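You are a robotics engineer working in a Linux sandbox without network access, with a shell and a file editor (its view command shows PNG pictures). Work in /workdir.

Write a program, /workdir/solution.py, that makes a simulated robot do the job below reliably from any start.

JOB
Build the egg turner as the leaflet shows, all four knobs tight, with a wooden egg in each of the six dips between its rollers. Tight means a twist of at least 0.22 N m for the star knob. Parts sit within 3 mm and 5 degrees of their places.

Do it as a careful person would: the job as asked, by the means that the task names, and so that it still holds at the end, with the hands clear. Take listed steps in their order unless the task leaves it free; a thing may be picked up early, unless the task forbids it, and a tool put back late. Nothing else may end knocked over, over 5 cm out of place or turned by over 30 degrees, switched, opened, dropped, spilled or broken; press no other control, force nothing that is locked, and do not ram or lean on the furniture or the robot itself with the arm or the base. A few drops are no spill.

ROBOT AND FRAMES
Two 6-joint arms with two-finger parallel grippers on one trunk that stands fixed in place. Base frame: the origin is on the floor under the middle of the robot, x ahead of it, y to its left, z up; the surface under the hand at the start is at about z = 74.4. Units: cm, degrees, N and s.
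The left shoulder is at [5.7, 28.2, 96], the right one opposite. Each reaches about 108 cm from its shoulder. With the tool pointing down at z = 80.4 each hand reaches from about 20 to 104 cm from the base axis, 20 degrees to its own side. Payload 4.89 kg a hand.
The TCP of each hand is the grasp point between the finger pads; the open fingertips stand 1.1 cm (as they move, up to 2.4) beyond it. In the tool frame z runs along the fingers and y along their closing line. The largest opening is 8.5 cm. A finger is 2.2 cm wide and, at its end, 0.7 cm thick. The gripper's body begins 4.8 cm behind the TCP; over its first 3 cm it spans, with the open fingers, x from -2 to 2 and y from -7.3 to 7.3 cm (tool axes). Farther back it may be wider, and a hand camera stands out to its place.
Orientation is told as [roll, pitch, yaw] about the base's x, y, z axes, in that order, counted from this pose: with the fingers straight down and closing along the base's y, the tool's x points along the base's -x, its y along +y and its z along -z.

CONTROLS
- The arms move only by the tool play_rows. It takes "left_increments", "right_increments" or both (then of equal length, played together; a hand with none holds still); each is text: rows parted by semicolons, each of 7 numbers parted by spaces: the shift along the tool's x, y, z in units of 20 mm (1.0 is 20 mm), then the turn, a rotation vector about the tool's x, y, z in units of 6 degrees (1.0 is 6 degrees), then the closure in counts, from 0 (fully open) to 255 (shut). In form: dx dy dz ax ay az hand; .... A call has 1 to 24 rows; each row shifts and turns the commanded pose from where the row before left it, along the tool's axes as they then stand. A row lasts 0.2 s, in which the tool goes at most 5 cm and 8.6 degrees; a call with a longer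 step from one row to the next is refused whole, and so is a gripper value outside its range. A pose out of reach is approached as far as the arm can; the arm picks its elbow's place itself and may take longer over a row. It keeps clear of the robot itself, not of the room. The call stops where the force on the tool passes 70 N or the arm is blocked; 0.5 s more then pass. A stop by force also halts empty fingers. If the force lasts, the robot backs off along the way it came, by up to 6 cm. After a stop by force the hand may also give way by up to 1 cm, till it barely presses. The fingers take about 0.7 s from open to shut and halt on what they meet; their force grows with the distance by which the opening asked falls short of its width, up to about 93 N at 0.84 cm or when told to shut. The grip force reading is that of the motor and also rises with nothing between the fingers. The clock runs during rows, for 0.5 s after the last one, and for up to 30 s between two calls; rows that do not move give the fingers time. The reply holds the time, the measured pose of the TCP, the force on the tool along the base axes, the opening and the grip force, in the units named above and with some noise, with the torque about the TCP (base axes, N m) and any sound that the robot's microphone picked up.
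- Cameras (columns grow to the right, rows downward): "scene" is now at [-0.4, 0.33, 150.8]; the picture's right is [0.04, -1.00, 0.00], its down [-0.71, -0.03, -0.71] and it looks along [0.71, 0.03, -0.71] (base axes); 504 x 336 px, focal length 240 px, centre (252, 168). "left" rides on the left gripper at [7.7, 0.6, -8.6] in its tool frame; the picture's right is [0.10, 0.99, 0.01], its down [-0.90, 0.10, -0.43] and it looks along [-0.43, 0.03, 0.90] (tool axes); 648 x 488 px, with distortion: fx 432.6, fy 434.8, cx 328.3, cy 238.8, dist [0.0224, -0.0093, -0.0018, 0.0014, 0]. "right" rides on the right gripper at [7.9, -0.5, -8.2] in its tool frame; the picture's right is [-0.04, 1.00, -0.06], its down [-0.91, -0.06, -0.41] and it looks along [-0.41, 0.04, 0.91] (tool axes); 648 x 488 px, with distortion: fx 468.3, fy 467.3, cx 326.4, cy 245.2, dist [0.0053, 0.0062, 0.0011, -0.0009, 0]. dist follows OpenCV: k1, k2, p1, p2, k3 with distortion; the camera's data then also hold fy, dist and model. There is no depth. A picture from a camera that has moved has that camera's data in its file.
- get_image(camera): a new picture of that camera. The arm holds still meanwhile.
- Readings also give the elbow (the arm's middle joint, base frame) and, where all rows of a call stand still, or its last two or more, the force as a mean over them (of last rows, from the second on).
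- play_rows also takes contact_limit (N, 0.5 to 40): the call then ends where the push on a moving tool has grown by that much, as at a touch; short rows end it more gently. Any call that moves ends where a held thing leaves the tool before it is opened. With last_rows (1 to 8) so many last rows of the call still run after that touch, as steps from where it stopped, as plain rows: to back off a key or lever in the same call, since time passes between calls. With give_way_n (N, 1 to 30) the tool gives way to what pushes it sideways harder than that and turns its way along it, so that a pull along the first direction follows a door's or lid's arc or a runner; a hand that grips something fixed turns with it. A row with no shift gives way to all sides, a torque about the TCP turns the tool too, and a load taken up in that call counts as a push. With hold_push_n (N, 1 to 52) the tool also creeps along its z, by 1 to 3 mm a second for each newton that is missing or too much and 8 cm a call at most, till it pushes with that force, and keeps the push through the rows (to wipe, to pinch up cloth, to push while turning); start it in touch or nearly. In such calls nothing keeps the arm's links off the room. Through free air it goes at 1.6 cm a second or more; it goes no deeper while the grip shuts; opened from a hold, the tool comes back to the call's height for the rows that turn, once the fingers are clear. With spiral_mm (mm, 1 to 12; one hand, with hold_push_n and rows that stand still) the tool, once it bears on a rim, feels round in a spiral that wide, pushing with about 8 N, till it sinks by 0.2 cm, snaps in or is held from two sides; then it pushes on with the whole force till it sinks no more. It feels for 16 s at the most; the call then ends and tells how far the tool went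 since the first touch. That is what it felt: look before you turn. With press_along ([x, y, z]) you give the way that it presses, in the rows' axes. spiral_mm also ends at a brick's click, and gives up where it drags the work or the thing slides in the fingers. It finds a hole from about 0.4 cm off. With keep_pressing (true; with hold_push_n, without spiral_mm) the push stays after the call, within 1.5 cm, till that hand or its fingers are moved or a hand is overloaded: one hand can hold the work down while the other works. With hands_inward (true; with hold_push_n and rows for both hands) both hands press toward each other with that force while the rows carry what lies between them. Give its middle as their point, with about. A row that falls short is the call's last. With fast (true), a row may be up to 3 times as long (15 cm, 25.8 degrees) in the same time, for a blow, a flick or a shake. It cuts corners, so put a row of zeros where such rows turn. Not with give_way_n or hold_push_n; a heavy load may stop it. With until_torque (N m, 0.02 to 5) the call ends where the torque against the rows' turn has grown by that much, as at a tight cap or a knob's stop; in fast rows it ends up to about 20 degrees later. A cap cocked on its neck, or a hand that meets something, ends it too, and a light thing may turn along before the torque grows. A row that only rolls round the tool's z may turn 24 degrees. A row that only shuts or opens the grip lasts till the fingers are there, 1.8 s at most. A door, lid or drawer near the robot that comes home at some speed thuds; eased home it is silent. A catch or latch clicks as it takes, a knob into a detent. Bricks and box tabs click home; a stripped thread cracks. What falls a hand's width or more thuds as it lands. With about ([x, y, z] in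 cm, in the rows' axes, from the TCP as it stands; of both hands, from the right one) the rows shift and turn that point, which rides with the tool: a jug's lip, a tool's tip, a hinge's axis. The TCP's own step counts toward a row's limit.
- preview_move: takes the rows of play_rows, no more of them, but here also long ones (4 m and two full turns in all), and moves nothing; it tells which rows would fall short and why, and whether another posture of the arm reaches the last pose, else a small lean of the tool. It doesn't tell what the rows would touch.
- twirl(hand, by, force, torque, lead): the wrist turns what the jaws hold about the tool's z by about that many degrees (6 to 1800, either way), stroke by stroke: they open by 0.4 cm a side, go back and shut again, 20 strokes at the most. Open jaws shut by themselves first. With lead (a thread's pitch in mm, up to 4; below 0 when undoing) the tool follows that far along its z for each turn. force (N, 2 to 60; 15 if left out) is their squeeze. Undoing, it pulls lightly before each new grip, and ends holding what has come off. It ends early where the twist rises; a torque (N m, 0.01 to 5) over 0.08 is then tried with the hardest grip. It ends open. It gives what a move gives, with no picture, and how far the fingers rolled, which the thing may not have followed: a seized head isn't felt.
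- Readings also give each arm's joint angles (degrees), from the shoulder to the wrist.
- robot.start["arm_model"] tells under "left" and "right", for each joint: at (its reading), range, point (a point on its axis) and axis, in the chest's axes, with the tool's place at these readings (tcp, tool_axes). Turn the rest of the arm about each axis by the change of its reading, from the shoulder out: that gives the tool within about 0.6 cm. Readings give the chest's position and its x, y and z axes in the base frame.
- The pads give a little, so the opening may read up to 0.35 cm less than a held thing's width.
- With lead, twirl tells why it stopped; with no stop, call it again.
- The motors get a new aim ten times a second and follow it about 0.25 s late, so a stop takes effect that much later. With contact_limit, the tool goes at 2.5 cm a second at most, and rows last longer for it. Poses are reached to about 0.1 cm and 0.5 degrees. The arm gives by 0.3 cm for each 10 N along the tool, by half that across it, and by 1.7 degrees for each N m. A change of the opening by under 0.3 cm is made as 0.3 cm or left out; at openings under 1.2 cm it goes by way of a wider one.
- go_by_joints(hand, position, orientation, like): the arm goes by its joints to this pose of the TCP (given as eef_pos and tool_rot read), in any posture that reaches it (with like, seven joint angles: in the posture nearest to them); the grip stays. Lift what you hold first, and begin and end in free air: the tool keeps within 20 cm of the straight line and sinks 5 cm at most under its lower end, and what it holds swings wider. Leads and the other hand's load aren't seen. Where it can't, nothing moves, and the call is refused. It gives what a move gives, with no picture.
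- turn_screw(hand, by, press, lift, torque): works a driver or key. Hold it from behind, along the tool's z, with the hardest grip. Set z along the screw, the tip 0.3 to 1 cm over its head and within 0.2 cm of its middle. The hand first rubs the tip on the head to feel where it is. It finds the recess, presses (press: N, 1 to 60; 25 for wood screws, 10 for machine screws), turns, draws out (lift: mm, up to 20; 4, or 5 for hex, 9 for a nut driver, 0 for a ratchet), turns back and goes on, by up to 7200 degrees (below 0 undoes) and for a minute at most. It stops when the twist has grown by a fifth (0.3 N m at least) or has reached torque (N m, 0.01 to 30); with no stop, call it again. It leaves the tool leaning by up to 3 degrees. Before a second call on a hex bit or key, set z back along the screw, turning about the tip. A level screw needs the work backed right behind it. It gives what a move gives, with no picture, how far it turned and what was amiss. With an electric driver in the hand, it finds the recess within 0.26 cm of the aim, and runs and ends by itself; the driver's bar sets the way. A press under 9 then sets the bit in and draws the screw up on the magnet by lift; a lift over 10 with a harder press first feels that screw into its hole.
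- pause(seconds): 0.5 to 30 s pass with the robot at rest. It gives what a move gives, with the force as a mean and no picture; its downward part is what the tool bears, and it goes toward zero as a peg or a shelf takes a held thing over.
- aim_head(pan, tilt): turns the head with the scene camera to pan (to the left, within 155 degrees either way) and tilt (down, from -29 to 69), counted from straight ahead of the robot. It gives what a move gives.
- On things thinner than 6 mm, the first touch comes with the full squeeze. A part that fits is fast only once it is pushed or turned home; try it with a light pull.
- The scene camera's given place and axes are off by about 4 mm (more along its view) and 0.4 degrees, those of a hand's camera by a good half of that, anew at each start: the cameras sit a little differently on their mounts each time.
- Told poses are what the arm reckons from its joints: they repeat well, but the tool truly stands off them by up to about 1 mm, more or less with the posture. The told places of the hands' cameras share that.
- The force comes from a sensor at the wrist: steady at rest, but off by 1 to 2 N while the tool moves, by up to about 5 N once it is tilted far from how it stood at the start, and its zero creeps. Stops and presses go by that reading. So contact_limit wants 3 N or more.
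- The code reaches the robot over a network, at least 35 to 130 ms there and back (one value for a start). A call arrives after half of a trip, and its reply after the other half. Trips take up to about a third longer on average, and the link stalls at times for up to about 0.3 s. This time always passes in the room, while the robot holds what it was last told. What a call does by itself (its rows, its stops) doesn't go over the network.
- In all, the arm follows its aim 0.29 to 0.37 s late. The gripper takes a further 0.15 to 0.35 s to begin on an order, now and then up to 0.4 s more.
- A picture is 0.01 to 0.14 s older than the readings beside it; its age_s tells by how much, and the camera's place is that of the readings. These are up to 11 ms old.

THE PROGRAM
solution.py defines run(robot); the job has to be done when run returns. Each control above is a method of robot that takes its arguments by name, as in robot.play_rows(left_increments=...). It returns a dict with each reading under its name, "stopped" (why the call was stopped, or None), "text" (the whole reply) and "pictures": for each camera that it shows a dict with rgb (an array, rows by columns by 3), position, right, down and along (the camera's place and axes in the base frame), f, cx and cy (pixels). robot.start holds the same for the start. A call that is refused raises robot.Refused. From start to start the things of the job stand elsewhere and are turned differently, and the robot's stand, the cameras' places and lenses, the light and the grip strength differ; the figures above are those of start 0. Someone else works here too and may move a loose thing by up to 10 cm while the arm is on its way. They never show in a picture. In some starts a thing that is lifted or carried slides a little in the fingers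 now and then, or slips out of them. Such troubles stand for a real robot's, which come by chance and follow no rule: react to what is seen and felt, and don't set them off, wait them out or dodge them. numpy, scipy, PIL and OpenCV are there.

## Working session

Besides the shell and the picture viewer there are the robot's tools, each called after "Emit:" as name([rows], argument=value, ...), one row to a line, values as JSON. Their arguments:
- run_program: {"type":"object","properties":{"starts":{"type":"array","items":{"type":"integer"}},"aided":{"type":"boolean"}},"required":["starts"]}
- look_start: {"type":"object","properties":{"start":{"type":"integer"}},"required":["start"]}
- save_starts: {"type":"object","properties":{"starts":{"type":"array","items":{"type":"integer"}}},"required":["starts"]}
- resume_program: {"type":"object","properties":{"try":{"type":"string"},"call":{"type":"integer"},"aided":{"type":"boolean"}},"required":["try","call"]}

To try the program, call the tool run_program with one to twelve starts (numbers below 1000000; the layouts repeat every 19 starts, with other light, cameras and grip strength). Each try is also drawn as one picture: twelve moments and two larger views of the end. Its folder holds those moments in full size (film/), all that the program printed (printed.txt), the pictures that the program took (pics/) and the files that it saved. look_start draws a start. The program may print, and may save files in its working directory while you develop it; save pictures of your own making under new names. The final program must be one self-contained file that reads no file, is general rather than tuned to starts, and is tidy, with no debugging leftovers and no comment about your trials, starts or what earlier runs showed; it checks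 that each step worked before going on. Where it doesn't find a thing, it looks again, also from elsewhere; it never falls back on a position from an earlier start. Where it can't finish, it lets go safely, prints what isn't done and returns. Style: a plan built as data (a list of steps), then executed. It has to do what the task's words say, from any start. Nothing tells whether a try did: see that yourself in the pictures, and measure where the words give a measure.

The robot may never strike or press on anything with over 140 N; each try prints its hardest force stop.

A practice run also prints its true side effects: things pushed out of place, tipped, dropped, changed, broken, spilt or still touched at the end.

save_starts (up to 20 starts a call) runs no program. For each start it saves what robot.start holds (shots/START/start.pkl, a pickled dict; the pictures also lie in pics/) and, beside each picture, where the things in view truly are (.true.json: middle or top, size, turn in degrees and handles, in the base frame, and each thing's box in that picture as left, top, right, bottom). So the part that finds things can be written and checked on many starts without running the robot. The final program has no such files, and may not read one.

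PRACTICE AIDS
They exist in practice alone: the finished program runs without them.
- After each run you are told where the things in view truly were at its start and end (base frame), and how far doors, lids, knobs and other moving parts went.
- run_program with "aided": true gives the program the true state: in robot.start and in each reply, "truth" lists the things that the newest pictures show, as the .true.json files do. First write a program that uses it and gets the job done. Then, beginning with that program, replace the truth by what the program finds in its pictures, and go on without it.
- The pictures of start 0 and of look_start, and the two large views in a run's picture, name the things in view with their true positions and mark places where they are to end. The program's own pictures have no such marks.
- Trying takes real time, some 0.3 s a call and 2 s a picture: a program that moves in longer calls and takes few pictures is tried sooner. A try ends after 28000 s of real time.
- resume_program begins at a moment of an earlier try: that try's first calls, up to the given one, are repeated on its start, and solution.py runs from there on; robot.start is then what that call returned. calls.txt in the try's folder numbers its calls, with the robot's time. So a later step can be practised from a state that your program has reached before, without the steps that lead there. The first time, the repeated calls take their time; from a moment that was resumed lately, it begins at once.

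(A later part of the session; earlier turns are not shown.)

```bash
cd /workdir && cat src/70_job.py
```

```text
# ---------------------------------------------------------------- the job

TABLE_HEIGHT = 74.4      # roughly; the true height is felt
LONGEST_DRAW = 4.2       # by which the board may be drawn nearer
SNUG, TIGHT = 0.12, 0.28 # N m; a knob is tight once three readings pass TIGHT, well over the 0.22 that is asked
THREAD_LEAD, LONGEST_THREAD = 0.1, 1.1
OVERVIEW = [(56, 42, 0), (68, 52, 12), (66, 26, 12), (58, 5, 3)]   # x, y to the arm's side, lean
BOARD_VIEWS = [(-1, -4, 0, 70), (-5, 0, 8, 0), (2, 10, 5, -90)]    # the same from the board's front, and yaw
NEAR_MISSES = [(0, 0), (0, 0), (1, 0), (-1, 0), (0, 1), (0, -1)]   # where to try next, in steps of 1.3 mm


class Job:
    """The robot at work."""

    def __init__(self, robot):
        link = Link(robot)
        self.arms = [Arm(link, name) for name in ("right", "left")]
        self.bench = Bench()
        self.setbacks = 0        # since the last task that went well
        self.misses = []         # tool poses at which nothing could be taken
        self.nudges = Counter()
        self.finished = set()    # the seats of the tight knobs
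        self.drawn = False       # whether the board has been drawn nearer

    # moving about

    def other(self, arm):
        return self.arms[arm is self.arms[0]]

    def route(self, arm, target):
        """Waypoints that lead over everything on the table and swing clear of the leaflet."""
        if self.bench.first is None:
            return [target]
        points = gripper_points(arm.asked)
        if arm.hold:
            points = np.vstack([points, carry(inv(arm.hold.tool), arm.hold.kind.shape.corners())])
        swept = np.vstack([points @ pose[:3, :3].T for pose in [arm.aim, *arm.path([target], 4.5)]])
        height = self.bench.summit() + 2 - swept[:, 2].min()
        start, end = (at_height(pose, max(pose[2, 3], height)) for pose in (arm.aim, target))
        if angle_between(start, end) < 3 and apart(start, end) < 4:
            return [start, end, target]
        limit = self.bench.back - swept[:, 0].max()
        return [start, *(shift(min(0, limit - pose[0, 3])) @ pose for pose in (start, end)), end, target]

    def park(self, arm):
        if apart(arm.aim, arm.rest) > 1:
            arm.go(*self.route(arm, arm.rest))

    def travel(self, arm, target):
        self.park(self.other(arm))
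        arm.go(*self.route(arm, target), step=3.0 if arm.hold else 4.5)

    # looking

    def look_from(self, arm, poses):
        views = []
        for pose in poses:
            self.travel(arm, pose)
            views.append(arm.look())
        return views

    def overview(self, arm):
        """Views of the arm's half of the table; after each setback, from other places."""
        elsewhere = shift(*(4 * ring(5)[2 * self.setbacks % 5] * (self.setbacks > 1)))
        return self.look_from(arm, [elsewhere @ stance(x, arm.side * y, 112, lean) for x, y, lean in OVERVIEW])

    def board_views(self, arm):
        return self.look_from(arm, [self.bench.front @ stance(x, arm.side * y, 26, lean, arm.side * yaw)
                                    for x, y, lean, yaw in BOARD_VIEWS])

    def near_views(self, point):
        arm = max(self.arms, key=lambda arm: arm.side * point[1])
        return self.look_from(arm, [shift(*point) @ turn(yaw=yaw) @ stance(-6, 0, 13, 15) for yaw in (-65, 0, 65)])

    def touch_board(self, arm):
        """The height of the board's top, felt with shut fingers."""
        spot = self.bench.front @ stance(3.5, 1.0 * arm.side, BOARD_TOP + tip_length(0))
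        spot = arm.within_reach(raised(spot, 3))
        arm.asked = 0
        self.travel(arm, spot)
        if not arm.feel(raised(spot, -5.5), 4, step=0.15):
            raise Trouble("the board was not felt where it was seen")
        top = arm.pose[2, 3] - tip_length(0)
        arm.go(raised(spot, 8))
        arm.asked = WIDE_OPEN
        return top

    def survey(self):
        """Find the board, learn both cameras on it, and find the loose things."""
        bench, views = self.bench, {}
        for arm in self.arms:
            self.free_hand(arm)
        for arm in self.arms:
            arm.camera = Camera()
            views[arm] = self.overview(arm)
            arm.camera.table = table_colour(views[arm])
        bench.find_board([view for wide in views.values() for view in wide[-2:]], TABLE_HEIGHT, sized=False)
        bench.first = bench.board
        for arm in self.arms[::-1]:
            top = self.touch_board(arm)
            views[arm] += self.board_views(arm)
            bench.calibrate(arm.camera, views[arm][-5:], top)
        bench.take_stock(sum(views.values(), []))

    def take_stock(self, step):
        """After a setback: free the hands and see anew where everything is."""
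        bench, kind = self.bench, self.bench.kit[step.kind]
        for arm in sorted(self.arms, key=lambda arm: bool(arm.hold)):
            self.free_hand(arm)
        wide = [self.overview(arm) for arm in self.arms]
        try:
            bench.track_board([views[-1] for views in wide])
        except Trouble:
            bench.find_board(wide[0][-2:] + wide[1][-2:], bench.table, sized=True)
        close = self.board_views(self.arms[1])
        bench.track_board(close)
        self.check_seats(step, close)
        for seat in set(step.seats) - set(bench.seated):
            bench.check_seat(kind, seat, close)
        before, views = bench.loose, wide[0] + wide[1] + close
        bench.take_stock(views)
        moved = [thing for thing in bench.loose if thing.kind is kind
                 and not any(apart(thing.pose, old.pose) < 0.4 for old in before)]
        if moved:
            bench.find(kind, views + [view for thing in moved for view in self.near_views(thing.middle())])
        note("stock", [(t.kind.name, t.score, t.fallen, t.pose) for t in bench.loose if t.kind is kind], len(bench.loose))

    def check_seats(self, step, views):
        """Check the seated parts that the step may have shifted."""
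        for seat, thing in list(self.bench.seated.items()):
            if thing.kind.name in (step.kind, step.shifts) and seat not in self.finished:
                self.bench.check_seat(thing.kind, seat, views)

    def review(self, step, arm):
        """Look the turner over after a piece of work."""
        bench, count = self.bench, len(self.bench.seated)
        views = self.look_from(arm, [bench.front @ stance(2, 0, 29, 14)])
        bench.track_board(views)
        self.check_seats(step, views)
        if len(bench.seated) < count:
            raise Trouble("a part is not in its seat")

    # taking and letting go

    def follow(self, thing, view):
        """Update a loose thing's pose from a view."""
        hiding = self.bench.clutter(thing).near(thing.middle(), thing.kind.size).moved(inv(thing.pose))
        slack = np.array(thing.kind.slack) / 8
        fit = fit_shape(thing.kind.shape + hiding, thing.pose, [view], slack, axes=levelled(thing.pose))
        note("follow", thing.kind.name, fit.support, fit.count, inv(thing.pose) @ fit.pose)
        if fit.support < 0.55:
            raise Trouble(f"the {thing.kind.name} is no longer where it was")
        thing.pose = fit.pose

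    def grasp(self, hold, pose, squeeze):
        """Feel the way to the part at this pose and close the fingers on it; draw back if it isn't there."""
        arm, start, opening = hold.arm, hold.arm.aim, hold.arm.asked
        if not arm.feel(pose @ hold.tool, 6, step=0.35):
            width = arm.grip(hold.width - squeeze)
            note("width", width, hold.width)
            if -0.35 < width - hold.width < 0.45:
                return
            arm.grip(opening)
        note("missed", inv(pose @ hold.tool) @ arm.pose)
        arm.go(start, step=1.0)
        raise Trouble(f"the {hold.kind.name} could not be gripped")

    def take(self, step, visit):
        hold, arm, thing = visit.hold, visit.hold.arm, visit.thing
        self.misses.append(visit.tools[0])
        self.travel(arm, backed(thing.pose @ hold.tool, 11))
        self.follow(thing, arm.look())
        arm.asked = visit.opening
        arm.go(backed(thing.pose @ hold.tool, 11), backed(thing.pose @ hold.tool, 3.5), step=1.5)
        self.follow(thing, arm.look())
        arm.go(backed(thing.pose @ hold.tool, 3.0))
        self.grasp(hold, thing.pose, step.squeeze)
        self.misses.pop()
        self.bench.loose.remove(thing)
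        arm.hold, hold.origin = hold, thing.pose
        arm.go(raised(arm.aim, 3), step=0.8)

    def hand_over(self, step, transfer):
        """Pass the held part to the other hand."""
        giving, taking = transfer.taking.hold, transfer.leaving.hold
        giver, taker = giving.arm, taking.arm

        def waiting():
            return giver.pose @ inv(giving.tool) @ taking.tool @ shift(z=-STAND_OFF)

        self.travel(giver, transfer.meeting @ giving.tool)
        self.inspect(giving)
        taker.asked = taking.width + min(3.0, taking.kind.size)
        taker.go(waiting(), step=3.0)
        self.check_hold(giving, self.look_across(giver), (0.05, 0.05, 0.02, 0, 0.3, 0))
        self.grasp(taking, giver.pose @ inv(giving.tool), step.squeeze)
        if taker.opening - taking.width < giver.opening - giving.width - 0.12:
            taker.grip(taking.width + 1.5)
            taker.go(waiting(), taker.rest, step=2.0)
            raise Trouble(f"the other hand got no firm hold of the {taking.kind.name}")
        giver.hold, taker.hold, taking.origin = None, taking, giving.origin
        giver.grip(giving.width + 0.8)
        giver.go(giver.aim @ shift(z=-STAND_OFF), step=1.0)
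        giver.go(giver.rest, step=3.0)
        giver.grip(WIDE_OPEN)

    def let_go(self, arm, opening):
        arm.hold = None
        arm.grip(opening)
        arm.go(backed(arm.aim, 4), step=1.0)
        arm.asked = WIDE_OPEN
        arm.go(raised(arm.aim, 5), step=1.5)

    def set_down(self, arm, spot):
        hold = arm.hold
        self.travel(arm, raised(spot @ hold.tool, 4))
        arm.feel(raised(spot @ hold.tool, -0.6), 5, step=0.2)
        self.let_go(arm, hold.width + 0.7)

    def free_hand(self, arm):
        """Set down what the hand holds, and take it clear of the work."""
        if arm.hold:
            self.set_down(arm, choose_rest(self.bench, arm.hold))
        elif arm.asked < WIDE_OPEN and arm.aim[2, 3] < self.bench.summit() + 8:
            self.let_go(arm, arm.opening + 0.8)
        arm.asked = WIDE_OPEN

    # seating

    def check_hold(self, hold, view, slack):
        """Correct the hold by a view of the held part, and leave the part out of that view."""
        shape, tool = hold.kind.shape.moved(inv(hold.tool)), hold.arm.pose
        fit = fit_shape(shape, tool, [view], slack)
        if fit.support < 0.75:
            slack = np.maximum(slack, (0, 0, 0.05, 0, 0, 0))
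            slid = max((fit_shape(shape, tool @ shift(x) @ turn(pitch=pitch), [view], slack)
                        for x in np.arange(-0.9, 1, 0.3) for pitch in ((-12, -6, 0, 6, 12) if slack[4] else (0,))),
                       key=lambda fit: fit.support * fit.count)
            fit = slid if slid.support > fit.support + 0.15 else fit
        note("in hand", fit.support, fit.count, inv(tool) @ fit.pose)
        if fit.support > 0.45 and fit.count > 15:
            hold.tool, tool = hold.tool @ inv(fit.pose) @ tool, fit.pose
        view.cover([carry(tool, shape.corners())])

    def look_across(self, arm):
        """A view of what the arm holds, from the other hand."""
        view = self.other(arm).look()
        body = np.vstack([gripper_points(arm.opening), gripper_points(WIDE_OPEN) - [0, 0, 15]])
        view.cover([carry(arm.pose, body)])
        return view

    def inspect(self, hold):
        """See from both hands how a held part sits in the fingers. Gives the two views."""
        across, before = self.look_across(hold.arm), hold.tool
        if hold.kind.size > 5:
            self.check_hold(hold, across, (0.1, 0.1, 0.1, 0, 2, 0))
            hold.tool = before @ turn(pitch=rotation_vector(inv(before) @ hold.tool)[1])
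        own = hold.arm.look()
        self.check_hold(hold, own, (0.1, 0.02, 0.02, 0, 2 * (hold.kind.name == "knob"), 0))
        return own, across

    def line_up(self, step, hold, goal):
        """Bring the held part over its goal on the board, by views that show both."""
        arm, bench = hold.arm, self.bench

        def over(height):
            return raised(bench.board @ goal @ hold.tool, height)

        aside = 3 * unit(over(0)[:3, 0] * [1, 1, 0])
        self.travel(arm, shift(*aside * (aside[0] < 1.5)) @ over(17 - goal[2, 3]))
        own, across = self.inspect(hold)
        bench.track_board([own], [own, across])
        if apart(arm.within_reach(over(0)), over(0)) > 0.15:
            raise Trouble(f"the {hold.kind.name} cannot be seated as it is held")
        arm.go(over(14 - goal[2, 3]), over(step.hover * bench.scale), step=1.5)
        self.check_hold(hold, arm.look(), (0.1, 0.02, 0.02, 0, 0, 0))
        arm.go(over(step.hover * bench.scale))

    def lower(self, hold, goal):
        """Lower the held part by feel; tells whether it got home."""
        arm, home, drop = hold.arm, goal @ hold.tool, hold.grip.drop
        for force in (5, 10):
            touched = arm.feel(raised(home, drop or -0.4), force, step=0.2)
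            note("lowered", touched, arm.pose[2, 3] - home[2, 3])
            if arm.pose[2, 3] < home[2, 3] + drop + 0.45:
                return True
        return False

    def start_thread(self, hold, goal):
        """Set the held knob on its stud and turn it a little; tells whether it then resists a light pull."""
        arm, home = hold.arm, goal @ hold.tool
        free = arm.load()[0]
        arm.feel(raised(home, 0.4), 4, step=0.1)
        height = (arm.aim - home)[2, 3] - 0.08
        arm.play([raised(goal, height) @ turn(yaw=-SWING * k) @ hold.tool for k in range(9)])
        start = arm.pose
        note("touch", height, (start - home)[2, 3])
        for pull in (0.1, 0.2, 0.3):
            arm.play([at_height(arm.aim, start[2, 3] + pull)])
            force = arm.load()[0] - free
            note("pull", (arm.pose - home)[2, 3], force)
            if force < -1.8:
                arm.play([raised(arm.aim, -pull)])
                return True
        return False

    def draw_board(self, arm):
        """Draw the board toward the robot by the rail in the hand, as far as the table is bare."""
        bench, way, self.drawn = self.bench, 0.5, True
        across = np.linspace(-16, 16, 65) * bench.scale
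        while way < LONGEST_DRAW and on_map(bench.bare, carry(bench.front, [(-way - 0.5, y, 0) for y in across])).min() > 0.1:
            way += 0.1
        start = arm.pose
        arm.feel(shift(*(-way * bench.front[:3, 0])) @ arm.aim, 20, step=0.4)
        bench.board = shift(*place_of(arm.pose - start)[:2]) @ bench.board
        note("draw", way, apart(start, arm.pose))

    # the tasks

    def mount(self, step, seat):
        """Bring a loose part to its seat; one that has fallen goes first."""
        bench, kind = self.bench, self.bench.kit[step.kind]
        things = [thing for thing in bench.loose if thing.kind is kind]
        choices = (choose_transfer(bench, self.arms, step, seat, some, self.misses)
                   for some in ([thing for thing in things if thing.fallen], things) if some)
        transfer = next(filter(None, choices), None)
        if not transfer:
            raise Trouble(f"no {kind.name} was found that can be taken")
        hold, arm = transfer.leaving.hold, transfer.leaving.hold.arm
        goal = inv(bench.board) @ transfer.leaving.thing.pose
        note("hold", kind.name, seat, arm.name, hold.tool @ DOWN, transfer.cost, transfer.meeting)
        self.take(step, transfer.taking)
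        if transfer.meeting is not None:
            self.hand_over(step, transfer)
        if transfer.staged:
            self.set_down(arm, transfer.leaving.thing.pose)
            bench.loose.append(transfer.leaving.thing)
            return
        for x, y in 0.13 * np.array(NEAR_MISSES):
            self.line_up(step, hold, goal @ shift(x, y))
            height = arm.aim[2, 3]
            if step.lower(self, hold, bench.board @ goal @ shift(x, y)):
                break
            if arm.feel(at_height(arm.aim, height), 8, step=0.2):
                break  # it sticks on its studs; the review tells whether it then slides home
        else:
            raise Trouble(f"the {kind.name} does not go into its seat")
        if not self.drawn:
            self.draw_board(arm)
        left = inv(bench.board) @ arm.pose @ inv(hold.tool) if step.finish else goal
        bench.seated[seat] = Thing(kind, levelled(left))
        self.let_go(arm, transfer.leaving.opening)
        self.review(step, arm)

    def nudge(self, step, seat):
        """Slide a seated part lengthwise to its place."""
        bench = self.bench
        self.nudges[seat] += 1
        visit = choose_visit(bench, self.arms, step.grips, seat)
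        arm, move = visit.hold.arm, -bench.offset(seat)[0] * bench.place(seat)[:3, 0]
        note("nudge", step.kind, seat, bench.offset(seat), arm.name, visit.cost)
        self.grasp(visit.hold, self.come_to(visit)[0] @ inv(visit.hold.tool), step.squeeze)
        arm.feel(shift(*move) @ arm.aim, 15, step=0.1)
        bench.seated[seat].pose = shift(*(move @ bench.board[:3, :3])) @ bench.seated[seat].pose
        self.let_go(arm, visit.opening)
        self.review(step, arm)

    def come_to(self, visit):
        """Come over a seated part, with a last look at the board. Gives the visit's poses, moved with the board."""
        arm, before = visit.hold.arm, self.bench.board
        self.travel(arm, raised(visit.tools[0], 11))
        own = arm.look()
        self.bench.track_board([own], [own, self.look_across(arm)])
        tools = [self.bench.board @ inv(before) @ tool for tool in visit.tools]
        arm.asked = visit.opening
        arm.go(raised(tools[0], 11), raised(tools[0], 3), step=1.5)
        return tools

    def turn_knob(self, arm, stroke, idle, twists):
        """Turn the gripped knob through a stroke; tells whether it got tight.

        Once it resists, it is turned bit by bit, and the twist after each bit is added to twists.
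        """
        ahead = stroke[1:]
        while ahead:
            if twists and max(twists[-4:]) >= SNUG:
                arm.play([ahead.pop(0)])
                twists.append(arm.load()[1] - idle)
                note("   torque", twists[-1])
            elif arm.play(ahead[::-2][::-1], until_torque=SNUG):
                twists.append(SNUG)
                note("   torque", "stop")
                ahead = ahead[np.argmin([angle_between(pose, arm.aim) for pose in ahead]) + 1:]
            else:
                break
            if sum(twist > TIGHT for twist in twists) >= 3:
                return True
            if sum(twist > SNUG for twist in twists) > 16:
                raise Trouble("the knob does not get tight")
        return False

    def tighten(self, step, seat):
        """Run a knob down stroke by stroke, and tighten it by the torque at the wrist."""
        bench = self.bench
        visit = choose_visit(bench, self.arms, step.grips, seat, (180, 120, 60))
        hold, arm, height = visit.hold, visit.hold.arm, bench.offset(seat)[2]
        note("stroke", arm.name, len(visit.tools), hold.tool @ DOWN, visit.cost, height)
        visit.opening = hold.width + 1.2
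        knob = self.come_to(visit)[0] @ inv(hold.tool)
        angles = np.arange(2 * len(visit.tools) - 1) * SWING / 2
        idle, twists = [arm.load()[1]], []
        self.grasp(hold, knob, step.squeeze)
        for sunk in np.arange(0, LONGEST_THREAD, THREAD_LEAD * angles[-1] / 360):
            stroke = [raised(knob, -min(sunk, height)) @ turn(yaw=-angle) @ hold.tool for angle in angles]
            bench.seated[seat].pose = inv(bench.board) @ stroke[0] @ inv(hold.tool)
            if self.turn_knob(arm, stroke, np.mean(idle[-8:]), twists):
                break
            arm.grip(visit.opening)
            arm.play(stroke[::-4], fast=True)
            arm.recount()
            idle.append(arm.reading("ft_torque")[2])
            if arm.grip(hold.width - step.squeeze, stroke[0]) < hold.width - 0.4:
                raise Trouble("the knob is off its stud")
        else:
            raise Trouble("the knob does not get tight")
        note("tight", height - sunk, arm.opening, np.std(idle))
        self.finished.add(seat)
        self.let_go(arm, visit.opening)
        self.review(step, arm)

    def tasks(self, plan):
        """What is still to be done, in order."""
        bench = self.bench
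        for step in plan:
            for seat in sorted(step.seats, key=lambda seat: bench.place(seat)[:2, 3] @ step.order):
                if seat not in bench.seated:
                    yield Job.mount, step, seat
                elif abs(bench.offset(seat)[0]) > step.leeway and self.nudges[seat] < 4:
                    yield Job.nudge, step, seat
                elif step.finish and seat not in self.finished:
                    yield step.finish, step, seat

    def carry_out(self, plan, patience):
        """Work through the plan. After a setback, look at everything anew and go on from there."""
        unsure = False
        while self.setbacks <= patience:
            try:
                if self.bench.bare is None:
                    self.survey()
                elif unsure:
                    self.take_stock(step)
                unsure = False
                for task, step, seat in itertools.islice(self.tasks(plan), 1):
                    task(self, step, seat)
                    self.setbacks = 0
                    break
                else:
                    return
            except Trouble as trouble:
                print(f"Setback: {trouble}.")
                self.setbacks += 1
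                unsure = True

    def stand_down(self):
        """Let go safely and take the hands clear."""
        for action, arm in itertools.product((self.free_hand, self.park), self.arms):
            try:
                action(arm)
            except Trouble as trouble:
                print(f"Setback: {trouble}.")
```

```bash
cd /workdir && cat src/50_bench.py src/80_plan.py
```

```text
# ---------------------------------------------------------------- what is where

@dataclass(eq=False)
class Thing:
    kind: Kind
    pose: np.ndarray
    fallen: bool = False  # whether it lies on another face, or on something else than the table

    def shape(self):
        return self.kind.shape.moved(self.pose)

    def middle(self):
        corners = self.kind.shape.corners()
        return carry(self.pose, (corners.min(0) + corners.max(0)) / 2)

    def overlaps(self, other):
        """Whether two finds are of one and the same thing."""
        return all((np.abs(carry(turn(yaw=-yaw_of(pose)), other.middle() - self.middle())[:2]) < self.kind.room).all()
                   for pose in (self.pose, other.pose))


def best_views(views, shape, pose, number):
    """The views that show most of the shape."""
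    points = carry(pose, shape.edges[:, :3])[None]
    return sorted(views, key=lambda view: -sample(view.clear, view.project(points)).mean()
                  + 0.005 * np.linalg.norm(place_of(view.pose - pose)))[:number]


class Bench:
    """What is known of the table and the things on it."""

    def __init__(self):
        self.scale = 1.0
        self.kit = make_kit(self.scale)
        self.board = None
        self.first = None    # where the board stood at first
        self.bare = None     # a map of the distance to anything but bare table
        self.inland = None   # a map of the distance to the table's edge
        self.loose = []      # things on the table, in the base frame
        self.seated = {}     # parts by their seats, in the board's frame

    @property
    def table(self):
        return self.board[2, 3]

    @property
    def back(self):
        """The x beyond which the leaflet stands."""
        return self.first[0, 3] + 11.4 * self.scale

    @property
    def front(self):
        """The middle of the board's near edge, with x pointing across the board."""
        return min((self.board @ turn(yaw=yaw) @ shift(-11.4 * self.scale) for yaw in (90, -90)),
                   key=lambda pose: pose[0, 3])

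    def sized(self, seat):
        return shift(*(self.scale * np.array(seat[:3]))) @ turn(yaw=seat[3])

    def place(self, seat):
        return self.board @ self.sized(seat)

    def offset(self, seat):
        """How far a seated part lies off its place, in the seat's axes."""
        return place_of(inv(self.sized(seat)) @ self.seated[seat].pose)

    def seated_shape(self, without=None):
        return sum((thing.shape() for thing in self.seated.values() if thing is not without), Shape())

    def clutter(self, without=None):
        built = (self.kit["board"].shape + self.seated_shape(without)).bulk().moved(self.board)
        return sum((thing.shape().bulk() for thing in self.loose if thing is not without), built)

    def obstacles(self, without=None):
        leaflet = block(3, 30, -40, 40, 3, 35).moved(shift(self.back, self.first[1, 3], self.table))
        return self.clutter(without) + leaflet

    def summit(self):
        return self.clutter().corners()[:, 2].max()

    def find_board(self, views, height, sized):
        """Search the views for the board; until it is sized, also for its size and the table's height.

        The last two views, which it is fitted to, have to be from one camera.
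        """
        kind = self.kit["board"]
        parts = [(tone, round(z + thing.pose[2, 3]), weight / 2, outline @ thing.pose[:2, :2].T + thing.pose[:2, 3])
                 for thing in self.seated.values() for tone, z, weight, outline in thing.kind.patches]
        places = likely_poses(replace(kind, patches=kind.patches + parts), views, height)
        slack = kind.slack if sized else (1, 1, 0.5, 0, 0, 3, 0.05)
        fits = [fit_shape(kind.shape + self.seated_shape(), pose @ change, views[-2:], slack, (24, 12, 6, 3, 2))
                for pose in itertools.islice(places, 3) for change in kind.tries]
        fit = max((fit for fit in fits if fit.count > 100), key=lambda fit: fit.support, default=None)
        if not fit or fit.support < (0.65 if self.seated else 0.8):
            raise Trouble("the base board was not found")
        self.board = fit.pose
        self.resize(fit.scale)

    def resize(self, factor):
        self.scale *= factor
        if factor != 1:
            self.kit = make_kit(self.scale)

    def calibrate(self, camera, views, board_top):
        """Learn a camera's seat and the kit's size from views of the board, whose top has been felt."""
        for spans in ((16, 8, 4, 3), (4, 3, 2)):
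            fit = fit_shape(self.kit["board"].shape, at_height(self.board, board_top - BOARD_TOP * self.scale),
                            views, (1, 1, 0, 0, 0, 3, 0.05, 0.3, 0.3, 0.3, 0.4, 0.4, 0.4), spans)
            self.board, camera.seat = fit.pose, camera.seat @ fit.seat
            self.resize(fit.scale)
        if fit.support < 0.7:
            raise Trouble("the views of the board do not agree")

    def track_board(self, *choices):
        """Follow the board's small moves, by the first list of views that shows it well.

        The parts on it help to find it, but have some play.
        """
        own, seated = self.kit["board"].shape, self.seated_shape()
        for views in choices:
            whole = max((fit_shape(own + seated, self.board, views, (0.1, 0.1, 0, 0, 0, 0.5), spans)
                         for spans in ((10, 5, 3), (40, 20, 10, 5, 3))), key=lambda fit: fit.support)
            if whole.support > 0.6:
                start = whole.pose if apart(whole.pose, self.board) > 0.2 or angle_between(whole.pose, self.board) > 0.7 else self.board
                fit = fit_shape(own + seated.bulk(), start, views, (0.03, 0.03, 0, 0, 0, 0.1), (6, 3, 2))
                note("board", whole.support, fit.support, fit.count, inv(self.board) @ fit.pose)
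                self.board = fit.pose
                return
        raise Trouble("the board is not where it was")

    def check_seat(self, kind, seat, views):
        """Enter a seat as filled or as empty, by what the views show there."""
        known, home = self.seated.get(seat), self.sized(seat)
        around = (self.kit["board"].shape + self.seated_shape(known)).near(place_of(home), kind.size + 6)
        fit = max((fit_shape(kind.shape + around.moved(inv(start)), self.board @ start, views,
                             (1, 1, 0.02, 0, *kind.slack[4:]), (8, 4, 2))
                   for start in ((known.pose if known else home) @ turn(yaw=yaw) for yaw in kind.ways)),
                  key=lambda fit: fit.support)
        off = place_of(inv(self.board @ home) @ fit.pose)
        note("   seat", kind.name, seat[:2], bool(known), fit.support, fit.count, inv(self.board @ home) @ fit.pose)
        if fit.count < 12:
            return
        if fit.support > (0.5 if known else 0.8) and abs(off[0]) < kind.play + 0.3 and abs(off[1]) < 0.3:
            self.seated[seat] = Thing(kind, inv(self.board) @ fit.pose)
        elif known:
            del self.seated[seat]

    def search(self, kind, views, known, height, pitches, slack):
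        """Fit a kind, lying on any face, wherever the views show its colours and nothing is known yet."""
        def possible(pose):
            thing = Thing(kind, pose)
            middle = thing.middle()[None]
            return on_map(self.inland, middle) > 0 and around.distance(middle) > 0.2 and not any(map(thing.overlaps, known))

        around = self.obstacles()
        places = (pose for pose in likely_poses(kind, views, self.table + kind.rest + height)
                  if possible(pose @ kind.tries[0]))
        for pose in itertools.islice(places, kind.number - len(known) + 3):
            near = best_views(views, kind.shape, pose @ kind.tries[0], 3)
            starts = [pose @ turn(pitch=pitch) @ change for change in kind.tries for pitch in pitches]
            for lie in [turn(), *kind.falls]:
                fit = max((fit_shape(kind.shape, start @ lie, near[:2], slack, (12, 5, 2), start) for start in starts),
                          key=lambda fit: fit.support)
                if fit.support > 0.45 and possible(fit.pose):
                    hiding = around.near(place_of(fit.pose), kind.size + 3).moved(inv(fit.pose))
                    fit = fit_shape(kind.shape + hiding, fit.pose, near, slack, (4, 2), fit.axes)
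                    thing = Thing(kind, kind.steadied(fit.pose), fallen=lie[2, 2] < 1)
                    yield fit.support * fit.count / (fit.count + 8) - 0.02 * thing.fallen, thing

    def find(self, kind, views):
        """Enter the loose things of a kind: first those that lie on the table, then any that lean on others."""
        def surest(least):
            things = list(seated)
            for score, thing in sorted(finds, key=lambda pair: -pair[0]):
                if score > least and len(things) < kind.number and not any(map(thing.overlaps, things)):
                    things.append(thing)
                    thing.score = score
            return things

        self.loose = [thing for thing in self.loose if thing.kind is not kind]
        seated = [Thing(kind, self.board @ thing.pose) for thing in self.seated.values() if thing.kind is kind]
        if len(seated) == kind.number:
            return
        finds = list(self.search(kind, views, seated, 0, [0], kind.slack))
        free = np.maximum(kind.slack, (1, 1, 1, 0 if kind.rolls else 5, 5, 5))
        for height in (0, 2, 4, 6):
            if len(surest(0.8)) < kind.number and (kind.falls or kind.rolls):
                finds += [(score - 0.06, replace(thing, fallen=True))
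                          for score, thing in self.search(kind, views, surest(0.8), height, [-7, 0, 7], free)]
        self.scored = finds
        self.loose += surest(0.6)[len(seated):]

    def take_stock(self, views):
        """Map the table and find the loose things on it."""
        bare = cv2.medianBlur(np.max([values for values, _ in map_layers(views, TABLE, self.table)], 0), 3) > 0.5
        self.bare = depth_inside(bare)
        _, labels, sizes, _ = cv2.connectedComponentsWithStats(np.uint8(self.bare > 1))
        cells = np.argwhere((labels > 0) & (sizes[labels, cv2.CC_STAT_AREA] > 100 / CELL ** 2))
        top = cv2.fillConvexPoly(np.zeros(bare.shape, np.uint8), cv2.convexHull(np.int32(cells[:, ::-1])), 1)
        self.inland = depth_inside(cv2.dilate(top, np.ones((9, 9))))
        self.loose = []
        for kind in self.kit.values():
            if kind.name != "board":
                self.find(kind, views)


def depth_inside(mask):
    return CELL * cv2.distanceTransform(np.uint8(mask), cv2.DIST_L2, 5)


def on_map(layer, points):
    return sample(layer, ((points[..., :2] - MAP[0, 0]) / CELL)[None, :, ::-1])[0]


# ---------------------------------------------------------------- the plan

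@dataclass(eq=False)
class Step:
    text: str
    kind: str
    seats: list               # x, y, z and yaw in the board's frame
    order: tuple              # the seats are filled in this direction (x and y of the base frame)
    turns: list               # the turns at which the part fits its seat, each with how much it is disliked
    hover: float              # the height over the seat at which the part is still free
    squeeze: float            # by how much the opening asked falls short of the part's width
    grips: list
    rescues: list = ()        # more grips, for a part that lies on another face
    shifts: str = ""          # the kind of seated part that this step may shift
    leeway: float = np.inf    # how far off its place, lengthwise, the part may be left
    sweep: tuple = (0,)       # the angles through which the part is turned as it is seated
    lower: callable = Job.lower
    finish: callable = None


def side_grips(costs, z, width, depth, floor, drop=0.0, roll=0):
    """Grips across a long part, best with the camera over its nearer end."""
    return [Grip(shift(end * x, 0, z) @ turn(roll=roll) @ turn(yaw=yaw), width, depth, floor,
                 cost + (1.5 if (end < 0) != (yaw == 0) else 0), drop)
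            for x, cost in costs.items() for end in (-1, 1) for yaw in (0, 180)]


def round_grips(places, rolls, width, depth, floor, drop=0.0):
    """Grips across a round part, best from straight above."""
    return [Grip(shift(x) @ turn(roll=roll) @ turn(yaw=yaw), width, depth, floor, abs(roll) / 30, drop)
            for x in places for roll in rolls for yaw in (0, 180)]


BOTH_WAYS = [(turn(), 0.0), (turn(yaw=180), 0.0)]
ROWS = (PLAIN_ROW, POST_ROW)
ROLLS = (0, -16, 16, -8, 8)

PLAN = [
    Step("two rails over the studs, notches up", "rail",
         seats=[(0, y, BOARD_TOP, 0) for y in ROWS], order=(1, 0), turns=BOTH_WAYS, hover=6.3, squeeze=1.0,
         grips=side_grips({7.6: 0, 11.4: 0.5, 5.2: 0.7, 1.0: 2}, 2.6, 1.8, 1.0, 1.3),
         rescues=[*side_grips({6.2: 0, 12: 1, 0.1: 0}, 1.8, 3.6, 0.6, 0.65, roll=90),
                  *side_grips({6.2: 0, 12: 1, 0.1: 0}, 1.8, 3.6, 0.6, 0.65, roll=-90),
                  *side_grips({6.2: 0, 12: 1, 0.1: 0}, 1.0, 1.8, 1.0, 1.3, roll=180)]),
    Step("four rollers in the notches, wheels by the posts", "roller",
         seats=[(x, ROLLER_ROW, AXLE_HEIGHT, 90) for x in NOTCHES], order=(0, -1),
         turns=[(turn(roll=roll), 0.0) for roll in ROLLS], hover=3.2, squeeze=0.8,
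         grips=round_grips((-WAIST, WAIST), ROLLS, 3.63, 0.9, 1.4), leeway=0.17),
    Step("two keeper strips over the studs", "strip",
         seats=[(0, y, RAIL_TOP, 0) for y in ROWS], order=(1, 0), turns=BOTH_WAYS, hover=2.7, squeeze=1.0,
         grips=[*side_grips({6.2: 0, 0.1: 2}, 0.55, 1.8, 0.35, 0.35, drop=0.6),
                *side_grips({13.0: 0.5}, 0.55, 1.8, 0.35, 0.35)],
         rescues=side_grips({6.2: 0, 12: 1, 0.1: 0}, 0.55, 1.1, 0.6, 0.65, roll=90), shifts="roller"),
    Step("four star knobs, tight", "knob",
         seats=[(x, y, STRIP_TOP, 0) for x in (-STUD_X, STUD_X) for y in ROWS], order=(-1, -2),
         turns=[(turn(yaw=yaw), 0.0) for yaw in range(0, 360, 30)], hover=1.8, squeeze=1.0,
         grips=[Grip(shift(z=1.8) @ turn(yaw=yaw), 3.0 if yaw % 60 else 2.65, 0.65, 1.1, yaw % 60 / 15)
                for yaw in range(0, 360, 30)],
         rescues=[*(Grip(shift(z=-0.2) @ turn(0, 90, yaw), 1.8, 0.8, 1.0, leans=(0,)) for yaw in range(0, 360, 30)),
                  *(Grip(shift(z=0.35) @ turn(180, 0, yaw), 1.8, 0.6, 0.7) for yaw in range(30, 360, 60))],
         shifts="roller", sweep=(0, 30, 60), lower=Job.start_thread, finish=Job.tighten),
    Step("the push bar in the posts, handle up", "bar",
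         seats=[(0, BAR_ROW, 6.2, 0)], order=(1, 0), turns=BOTH_WAYS, hover=2.1, squeeze=0.8,
         grips=[*side_grips({3.2: 0, 10.2: 0.8}, 0.6, 1.2, 0.45, 0.45),
                *(Grip(shift(z=2.3) @ turn(yaw=yaw), 1.62, 0.5, 0.95, 1.0) for yaw in (90, -90))],
         rescues=[grip for roll in (90, -90, 180) for grip in side_grips({4.5: 0, 10.2: 1}, 0.6, 1.2, 0.6, 0.8, roll=roll)],
         shifts="roller", leeway=0.17),
    Step("an egg in each dip", "egg",
         seats=[(x, ROLLER_ROW + y + 0.22, AXLE_HEIGHT + 1.7, 90) for x in (-6.2, 0, 6.2) for y in (-WAIST, WAIST)],
         order=(-4, -1), turns=[(turn(roll, 0, yaw), yaw / 90) for roll in ROLLS[:3] for yaw in (0, 180)],
         hover=2.5, squeeze=0.5, shifts="bar",
         grips=[*round_grips((-0.25,), ROLLS[:3], 3.96, 0.85, 1.0, drop=1.05),
                *(Grip(turn(yaw=yaw), 5.28, 0.85, 1.0, 3.0, drop=0.5) for yaw in (90, -90))]),
]


def run(robot):
    job = Job(robot)
    job.carry_out(PLAN, patience=6)
    job.stand_down()
    undone = PLAN if job.bench.bare is None else dict.fromkeys(step for _, step, _ in job.tasks(PLAN))
    print("\n".join(f"Not done: {step.text}." for step in undone) or "The egg turner is built and loaded.")
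```

```bash
cd /workdir && cat src/10_shapes.py src/20_vision.py
```

```text
# ---------------------------------------------------------------- edge models

TABLE, PALE, WHITE, WOOD, BLUE, RED, BLACK, PLAIN, BORE = range(9)  # the tones of surfaces


@dataclass
class Solid:
    """A convex body: its corners, and the planes that bound it."""
    points: np.ndarray
    planes: np.ndarray
    black: bool

    def moved(self, pose, scale):
        return Solid(carry(pose, scale * self.points), self.planes * [1, 1, 1, scale] @ inv(pose), self.black)


def hull(points, black=False):
    points = np.array(points, float)
    return Solid(points, np.unique(ConvexHull(points).equations.round(6), axis=0), black)


@dataclass
class Shape:
    """Points on a thing's edges, and the solids that hide what is behind them.

    A row of edges holds a point, its tangent, the normals of its two faces, whether
    the edge also shows when both faces are in view, and the first face's tone.
    """
    edges: np.ndarray = field(default_factory=lambda: np.zeros((0, 14)))
    solids: list = field(default_factory=list)

    def __add__(self, other):
        return Shape(np.vstack([self.edges, other.edges]), self.solids + other.solids)

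    def moved(self, pose, scale=1.0):
        edges = self.edges.copy()
        edges[:, :3] = carry(pose, scale * edges[:, :3])
        for k in (3, 6, 9):
            edges[:, k:k + 3] = edges[:, k:k + 3] @ pose[:3, :3].T
        return Shape(edges, [solid.moved(pose, scale) for solid in self.solids])

    def bulk(self):
        return Shape(solids=self.solids)

    def corners(self):
        return np.vstack([solid.points for solid in self.solids])

    def near(self, point, radius):
        """The solids within a distance of the point."""
        return Shape(solids=[solid for solid in self.solids if (solid.planes @ [*point, 1]).max() < radius])

    @cached_property
    def planes(self):
        rows = [solid.planes for solid in self.solids]
        return np.vstack(rows), np.cumsum([0] + [len(planes) for planes in rows[:-1]])

    def distance(self, points):
        """About how far the nearest of the points is from the solids."""
        planes, starts = self.planes
        return np.maximum.reduceat(planes @ np.c_[points, np.ones(len(points))].T, starts).min()

    def seen_from(self, eye):
        """The edges that show from a point. Black edges do not show against a black solid."""
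        sight = eye - self.edges[:, :3]
        first = (sight * self.edges[:, 6:9]).sum(1) > 0
        second = (sight * self.edges[:, 9:12]).sum(1) > 0
        edges = self.edges[(first != second) | (first & (self.edges[:, 12] > 0))]
        for solid in self.solids:
            normals, offsets = solid.planes[:, :3], solid.planes[:, 3] + 0.04
            start, end = edges[:, :3] @ normals.T + offsets, normals @ eye + offsets
            cut = start / (start - end + 1e-12)
            behind = -0.2 * solid.black * (edges[:, 13] == BLACK)
            enters = np.where(start > end, cut, -1).max(1).clip(behind)
            leaves = np.where(start < end, cut, 1).min(1).clip(None, 1)
            edges = edges[enters >= leaves]
        return edges


def edge(a, b, first, second, crease, tone, spacing=0.4):
    a, b = np.array(a, float), np.array(b, float)
    count = max(1, int(np.linalg.norm(b - a) / spacing + 0.37))
    return [[*(a + (b - a) * (k + 0.5) / count), *unit(b - a), *first, *second, crease, tone]
            for k in range(count)]


def block(x0, x1, y0, y1, z0, z1):
    return Shape(solids=[hull(list(itertools.product((x0, x1), (y0, y1), (z0, z1))))])


def prism(outline, low, high, tone, crease=False, top_only=False):
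    """The edges of an anticlockwise outline drawn out along z."""
    corners = np.array(outline, float)
    ahead = unit(np.roll(corners, -1, 0) - corners)
    sides = np.c_[ahead[:, 1], -ahead[:, 0], np.zeros(len(ahead))]
    rows = []
    for k, (a, b) in enumerate(zip(corners, np.roll(corners, -1, 0))):
        rows += edge([*a, high], [*b, high], (0, 0, 1), sides[k], crease, tone)
        if not top_only:
            rows += edge([*a, low], [*b, low], sides[k], (0, 0, -1), False, tone)
            if np.cross(sides[k - 1], sides[k])[2] > 0:
                rows += edge([*a, low], [*a, high], sides[k - 1], sides[k], False, tone)
    return Shape(np.array(rows))


def oblong(x, y):
    return [(-x, -y), (x, -y), (x, y), (-x, y)]


def ring(count, phase=0.0):
    angles = (np.arange(count) + phase) * 2 * np.pi / count
    return np.c_[np.cos(angles), np.sin(angles)]


def lathe(profile, tone, facets=36):
    """A thing turned about z; the profile lists (z, radius) upward."""
    rows, solids = [], []
    spokes, before, after = ring(facets), ring(facets, -0.5), ring(facets, 0.5)
    for (z0, r0), (z1, r1) in zip(profile, profile[1:]):
        out, up = unit([z1 - z0, r0 - r1])
        for spoke, a, b in zip(spokes, before, after):
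            rows += edge([*(r0 * spoke), z0], [*(r1 * spoke), z1],
                         [*(out * a), up], [*(out * b), up], False, tone)
        solids.append(hull([[*(r * s), z] for z, r in ((z0, r0), (z1, r1)) for s in ring(12)], tone == BLACK))
    for (z, r), (z1, r1), way in ((profile[0], profile[1], -1), (profile[-1], profile[-2], 1)):
        out, up = unit([abs(z1 - z), way * (r1 - r)])
        for x, y in ring(int(8 + 10 * r)):
            rows.append([r * x, r * y, z, -y, x, 0, 0, 0, way, out * x, out * y, up, False, tone])
    return Shape(np.array(rows), solids)


def bore(x, low, high, radius, tone):
    """The rims of an upright hole; of a deep, dark one only the upper rim shows."""
    rows = []
    for c, s in ring(28):
        rows.append([x + radius * c, radius * s, high, -s, c, 0, 0, 0, 1, -c, -s, 0, tone == BORE, tone])
        if tone != BORE:
            rows.append([x + radius * c, radius * s, low, -s, c, 0, -c, -s, 0, 0, 0, -1, False, tone])
    return Shape(np.array(rows))


# ---------------------------------------------------------------- pictures

# How each tone looks: measures of colour, counted from the table's, and where each goes from no to yes.
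NOT_BLUE = ("warm", -0.34, -0.18)
LOOKS = {
    TABLE: [("red", 0.14, 0.07), ("light", -1.2, -0.8), ("light", 0.4, 0.25), NOT_BLUE],
    PALE: [("light", 0.0, 0.3), ("warm", 0.42, 0.3), ("purple", 0.03, 0.13), NOT_BLUE],
    WHITE: [("light", -0.5, -0.2), ("warm", 0.36, 0.24), ("purple", 0.06, 0.16), NOT_BLUE],
    WOOD: [("warm", 0.2, 0.36), ("red", 0.12, 0.26), ("red", 0.85, 0.7)],
    BLUE: [("warm", -0.18, -0.34)],
    RED: [("red", 0.55, 0.8)],
    BLACK: [("shade", -0.5, -0.8), ("warm", -0.3, -0.15), ("warm", 0.4, 0.25)],
    PLAIN: [],
    BORE: [],
}


def ramp(values, zero, one):
    return np.clip((values - zero) / (one - zero), 0, 1)


def tip_length(opening):
    """How far the fingertips stand beyond the TCP."""
    return np.sqrt(5.7 ** 2 - (opening / 2 - 0.63) ** 2) - 3.3


def finger_solids(opening):
    """Corner points of the fingers and their links, in the tool frame."""
    half, tip = opening / 2, tip_length(opening)
    pad = [(half - 0.1, tip + 0.1), (half + 0.8, tip + 0.1), (half + 1.8, tip - 1.0),
           (half + 2.0, tip - 4.0), (half - 0.1, tip - 4.0)]
    link = [(half - 0.1, tip - 3.6), (half + 3.4, tip - 3.6), (half + 4.5, -7.0), (0.3, -7.0)]
    return [np.array([(x, side * y, z) for x in (-width, width) for y, z in outline])
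            for side in (-1, 1) for outline, width in ((pad, 1.3), (link, 2.1))]


@dataclass
class Camera:
    """What is learnt about a hand's camera: its true seat, and the table's colour in it."""
    seat: np.ndarray = field(default_factory=lambda: np.eye(4))
    table: np.ndarray = None


class View:
    """A picture from a hand's camera."""

    def __init__(self, picture, camera, tool, opening):
        self.camera, self.tool = camera, tool
        self.told = shift(*picture["position"])
        self.told[:3, :3] = np.array([picture[k] for k in ("right", "down", "along")]).T
        self.focal = np.array([picture["f"], picture.get("fy", picture["f"])])
        self.centre = np.array([picture["cx"], picture["cy"]])
        self.distortion = np.array(picture.get("dist", np.zeros(5)))
        self.rgb = cv2.GaussianBlur(np.asarray(picture["rgb"], np.float32), (0, 0), 0.7)
        self.clear = np.zeros(self.rgb.shape[:2], np.float32)
        self.clear[3:-3, 3:-3] = 1
        self.cover(carry(tool, points) for points in finger_solids(opening))

    @property
    def pose(self):
        return self.told @ self.camera.seat

    def pixels(self, points):
        """The pixels of points that are given in the camera's frame."""
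        depth = np.maximum(points[..., 2], 0.3)
        x, y = (np.clip(points[..., k] / depth, -9, 9) for k in (0, 1))
        k1, k2, p1, p2, k3 = self.distortion
        r2 = np.minimum(x * x + y * y, 1.5)
        gain = 1 + r2 * (k1 + r2 * (k2 + r2 * k3)) + 2 * (p1 * y + p2 * x)
        return np.stack([x * gain + p2 * r2, y * gain + p1 * r2], -1) * self.focal + self.centre

    def project(self, points):
        return self.pixels(carry(inv(self.pose), points))

    def cover(self, solids):
        """Leave out the pixels behind these convex sets of points."""
        for points in solids:
            hull = cv2.convexHull(self.project(points).round().astype(np.int32))
            cv2.fillConvexPoly(self.clear, hull, 0)
            cv2.polylines(self.clear, [hull], True, 0, 9)

    def likeness(self, colours, tone):
        """How much each of the colours looks like the tone, from 0 to 1."""
        logs = np.log(colours + 8) - self.camera.table
        red, blue, light = logs[..., 0] - logs[..., 1], logs[..., 2] - logs[..., 1], logs[..., 1]
        measures = dict(red=red, light=light, warm=red - blue, purple=red + blue,
                        shade=light - 1.5 * np.clip(red + blue, 0, 0.25))
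        return np.prod([ramp(measures[name], *limits) for name, *limits in LOOKS[tone]], 0)


def table_colour(views):
    """The logarithm of the table's colour; the table is the greenest large thing in view."""
    logs = np.log(np.vstack([view.rgb[view.clear > 0][::11] for view in views]) + 8)
    hues = logs - logs[:, 1:2]
    green = -hues[:, ::2].max(1)
    chosen = green > np.quantile(green, 0.85)
    for _ in range(3):
        chosen = np.linalg.norm(hues - np.median(hues[chosen], 0), axis=1) < 0.07
    return np.median(logs[chosen], 0)


def sample(image, pixels):
    pixels = pixels.astype(np.float32)
    return cv2.remap(image, pixels[..., 0], pixels[..., 1], cv2.INTER_LINEAR,
                     borderMode=cv2.BORDER_REPLICATE)


def match_edges(view, shape, to_camera, span):
    """Look for the shape's edges within span pixels of where they should show.

    Gives the model's points, their normals in the picture, the pixels found, and
    how sure each of them is.
    """
    edges = shape.seen_from(inv(to_camera)[:3, 3])
    points, tones = edges[:, :3], edges[:, 13]
    at = view.pixels(carry(to_camera, points))
    keep = carry(to_camera, points)[:, 2] > 1
    if keep.any():
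        keep &= sample(view.clear, at[None])[0] > 0.99
    if not keep.any():
        return np.zeros((0, 3)), np.zeros((0, 2)), np.zeros((0, 2)), np.zeros(0)
    edges, points, tones, at = edges[keep], points[keep], tones[keep], at[keep]
    along = unit(view.pixels(carry(to_camera, points + 0.02 * edges[:, 3:6])) - at)
    normal = along[:, ::-1] * [1, -1]
    outward = edges[:, 9:12] + edges[:, 6:9] * (edges[:, 12:13] == 0)
    normal *= np.sign(((view.pixels(carry(to_camera, points + 0.02 * outward)) - at) * normal).sum(1))[:, None]

    steps = np.arange(-span - 3, span + 3.1, 0.5)
    line = at[:, None] + steps[None, :, None] * normal[:, None]
    colour = sum(sample(view.rgb, line + k * along[:, None]) for k in (-1, 0, 1)) / 3
    like = np.zeros(line.shape[:2])
    for tone in np.unique(tones):
        like[tones == tone] = view.likeness(colour[tones == tone], tone)
    change = colour[:, 8:-4] - colour[:, 4:-8]
    grey = change.mean(2)
    slope = np.sqrt(grey ** 2 + 4 * ((change - grey[..., None]) ** 2).mean(2))
    inside, outside = like[:, :-12], like[:, 12:]
    fitting = inside * (1 - 0.75 * outside)
    fitting[tones == PLAIN] = 1
    fitting[tones == BORE] = grey[tones == BORE] < 0
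    fitting[tones == PALE] *= grey[tones == PALE] < 0
    peak = np.zeros(slope.shape, bool)
    peak[:, 1:-1] = (slope[:, 1:-1] >= slope[:, :-2]) & (slope[:, 1:-1] > slope[:, 2:])
    strength = peak * fitting * slope / (colour[:, 6:-6].mean(2) + 25)
    best = (strength * np.exp(-0.7 * (steps[6:-6] / span) ** 2)).argmax(1).clip(1, slope.shape[1] - 2)
    rows = np.arange(len(best))
    before, top, after = (slope[rows, best + k] for k in (-1, 0, 1))
    between = np.clip(0.25 * (before - after) / (before - 2 * top + after - 1e-6), -0.5, 0.5)
    found = at + (steps[6:-6][best] + between)[:, None] * normal
    return points, normal, found, ramp(strength[rows, best], 0.015, 0.06)


@dataclass
class Fit:
    pose: np.ndarray
    axes: np.ndarray
    support: float   # the share of the edges in view that were found in place
    count: int       # how many were in view
    scale: float
    seat: np.ndarray


def fit_shape(shape, pose, views, slack, spans=(12, 6, 3, 2), axes=None):
    """Move the shape until its edges lie on those in the views.

    slack tells how far each unknown may be off (0 holds it): the shift and the turn in the
    given axes or else the shape's own, then its scale, then the shift and turn of the camera's seat.
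    """
    axes = pose if axes is None else axes
    within = inv(axes) @ pose
    slack = np.r_[slack, np.zeros(13 - len(slack))]
    free = np.flatnonzero(slack)
    unknowns = np.zeros(13)

    def to_cameras(x):
        thing = axes @ twist(x[:6]) @ within @ np.diag([1 + x[6]] * 3 + [1])
        seat = twist(x[7:])
        return [inv(view.pose @ seat) @ thing for view in views]

    def misses(x):
        return np.concatenate([((view.pixels(carry(to_camera, points)) - found) * normal).sum(1)
                               for view, to_camera, (points, normal, found, _)
                               in zip(views, to_cameras(x), matches)])

    for span in spans:
        matches = [match_edges(view, shape, to_camera, span)
                   for view, to_camera in zip(views, to_cameras(unknowns))]
        sure = np.concatenate([match[3] for match in matches])
        for width in (0.7, 0.4, 0.25):
            miss = misses(unknowns)
            slopes = np.array([misses(unknowns + 1e-4 * np.eye(13)[k]) - miss for k in free]) / 1e-4
            weighted = slopes * sure / (1 + (miss / (width * span + 0.2)) ** 2) ** 2
            prior = 1 / slack[free] ** 2
            unknowns[free] -= np.linalg.solve(weighted @ slopes.T + np.diag(prior),
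                                              weighted @ miss + prior * unknowns[free])
    support = (sure * ramp(np.abs(misses(unknowns)), spans[-1] + 0.5, spans[-1] / 2)).sum() / max(len(sure), 1)
    axes = axes @ twist(unknowns[:6])
    return Fit(axes @ within, axes, support, len(sure), 1 + unknowns[6], twist(unknowns[7:]))


# ---------------------------------------------------------------- maps of the table

CELL = 0.25
MAP = np.stack(np.meshgrid(np.arange(48, 128, CELL), np.arange(-66, 82, CELL), indexing="ij"), -1)


def map_layers(views, tone, z):
    """For each view: a tone on the level plane at height z, and where that plane is seen."""
    points = np.dstack([MAP, np.full(MAP.shape[:2], z)])
    for view in views:
        pixels = view.project(points)
        seen = sample(view.clear, pixels) > 0.5
        values = np.zeros(seen.shape, np.float32)
        values[seen] = view.likeness(sample(view.rgb, pixels)[seen], tone)
        yield np.array([values, seen])


def stencil(outline, yaw):
    corners = carry(turn(yaw=yaw), np.c_[outline, np.zeros(len(outline))])[:, 1::-1] / CELL
    half = int(np.linalg.norm(corners, axis=1).max()) + 2
    image = np.zeros((2 * half + 1,) * 2, np.uint8)
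    cv2.fillPoly(image, [((corners + half) * 16).round().astype(np.int32)], 1, shift=4)
    return image.astype(np.float32) / image.sum()


def likely_poses(kind, views, z):
    """The level poses at height z where the views show the kind's colours, the best first."""
    layers = {}
    for tone, height, _, _ in kind.patches:
        if (tone, height) not in layers:
            values, seen = sum(map_layers(views, tone, z + height))
            layers[tone, height] = values / (seen + 0.05)
    best, yaws = np.full(MAP.shape[:2], -9.0), np.zeros(MAP.shape[:2])
    for yaw in kind.yaws:
        score = sum(weight * cv2.filter2D(layers[tone, height], -1, stencil(outline, yaw))
                    for tone, height, weight, outline in kind.patches)
        yaws[score > best] = yaw
        best = np.maximum(best, score)
    while best.max() > 0.2:
        cell = np.unravel_index(best.argmax(), best.shape)
        pose = shift(*MAP[cell], z) @ turn(yaw=yaws[cell])
        best[(np.abs((MAP - MAP[cell]) @ pose[:2, :2]) < kind.room).all(-1)] = -9
        yield pose
```

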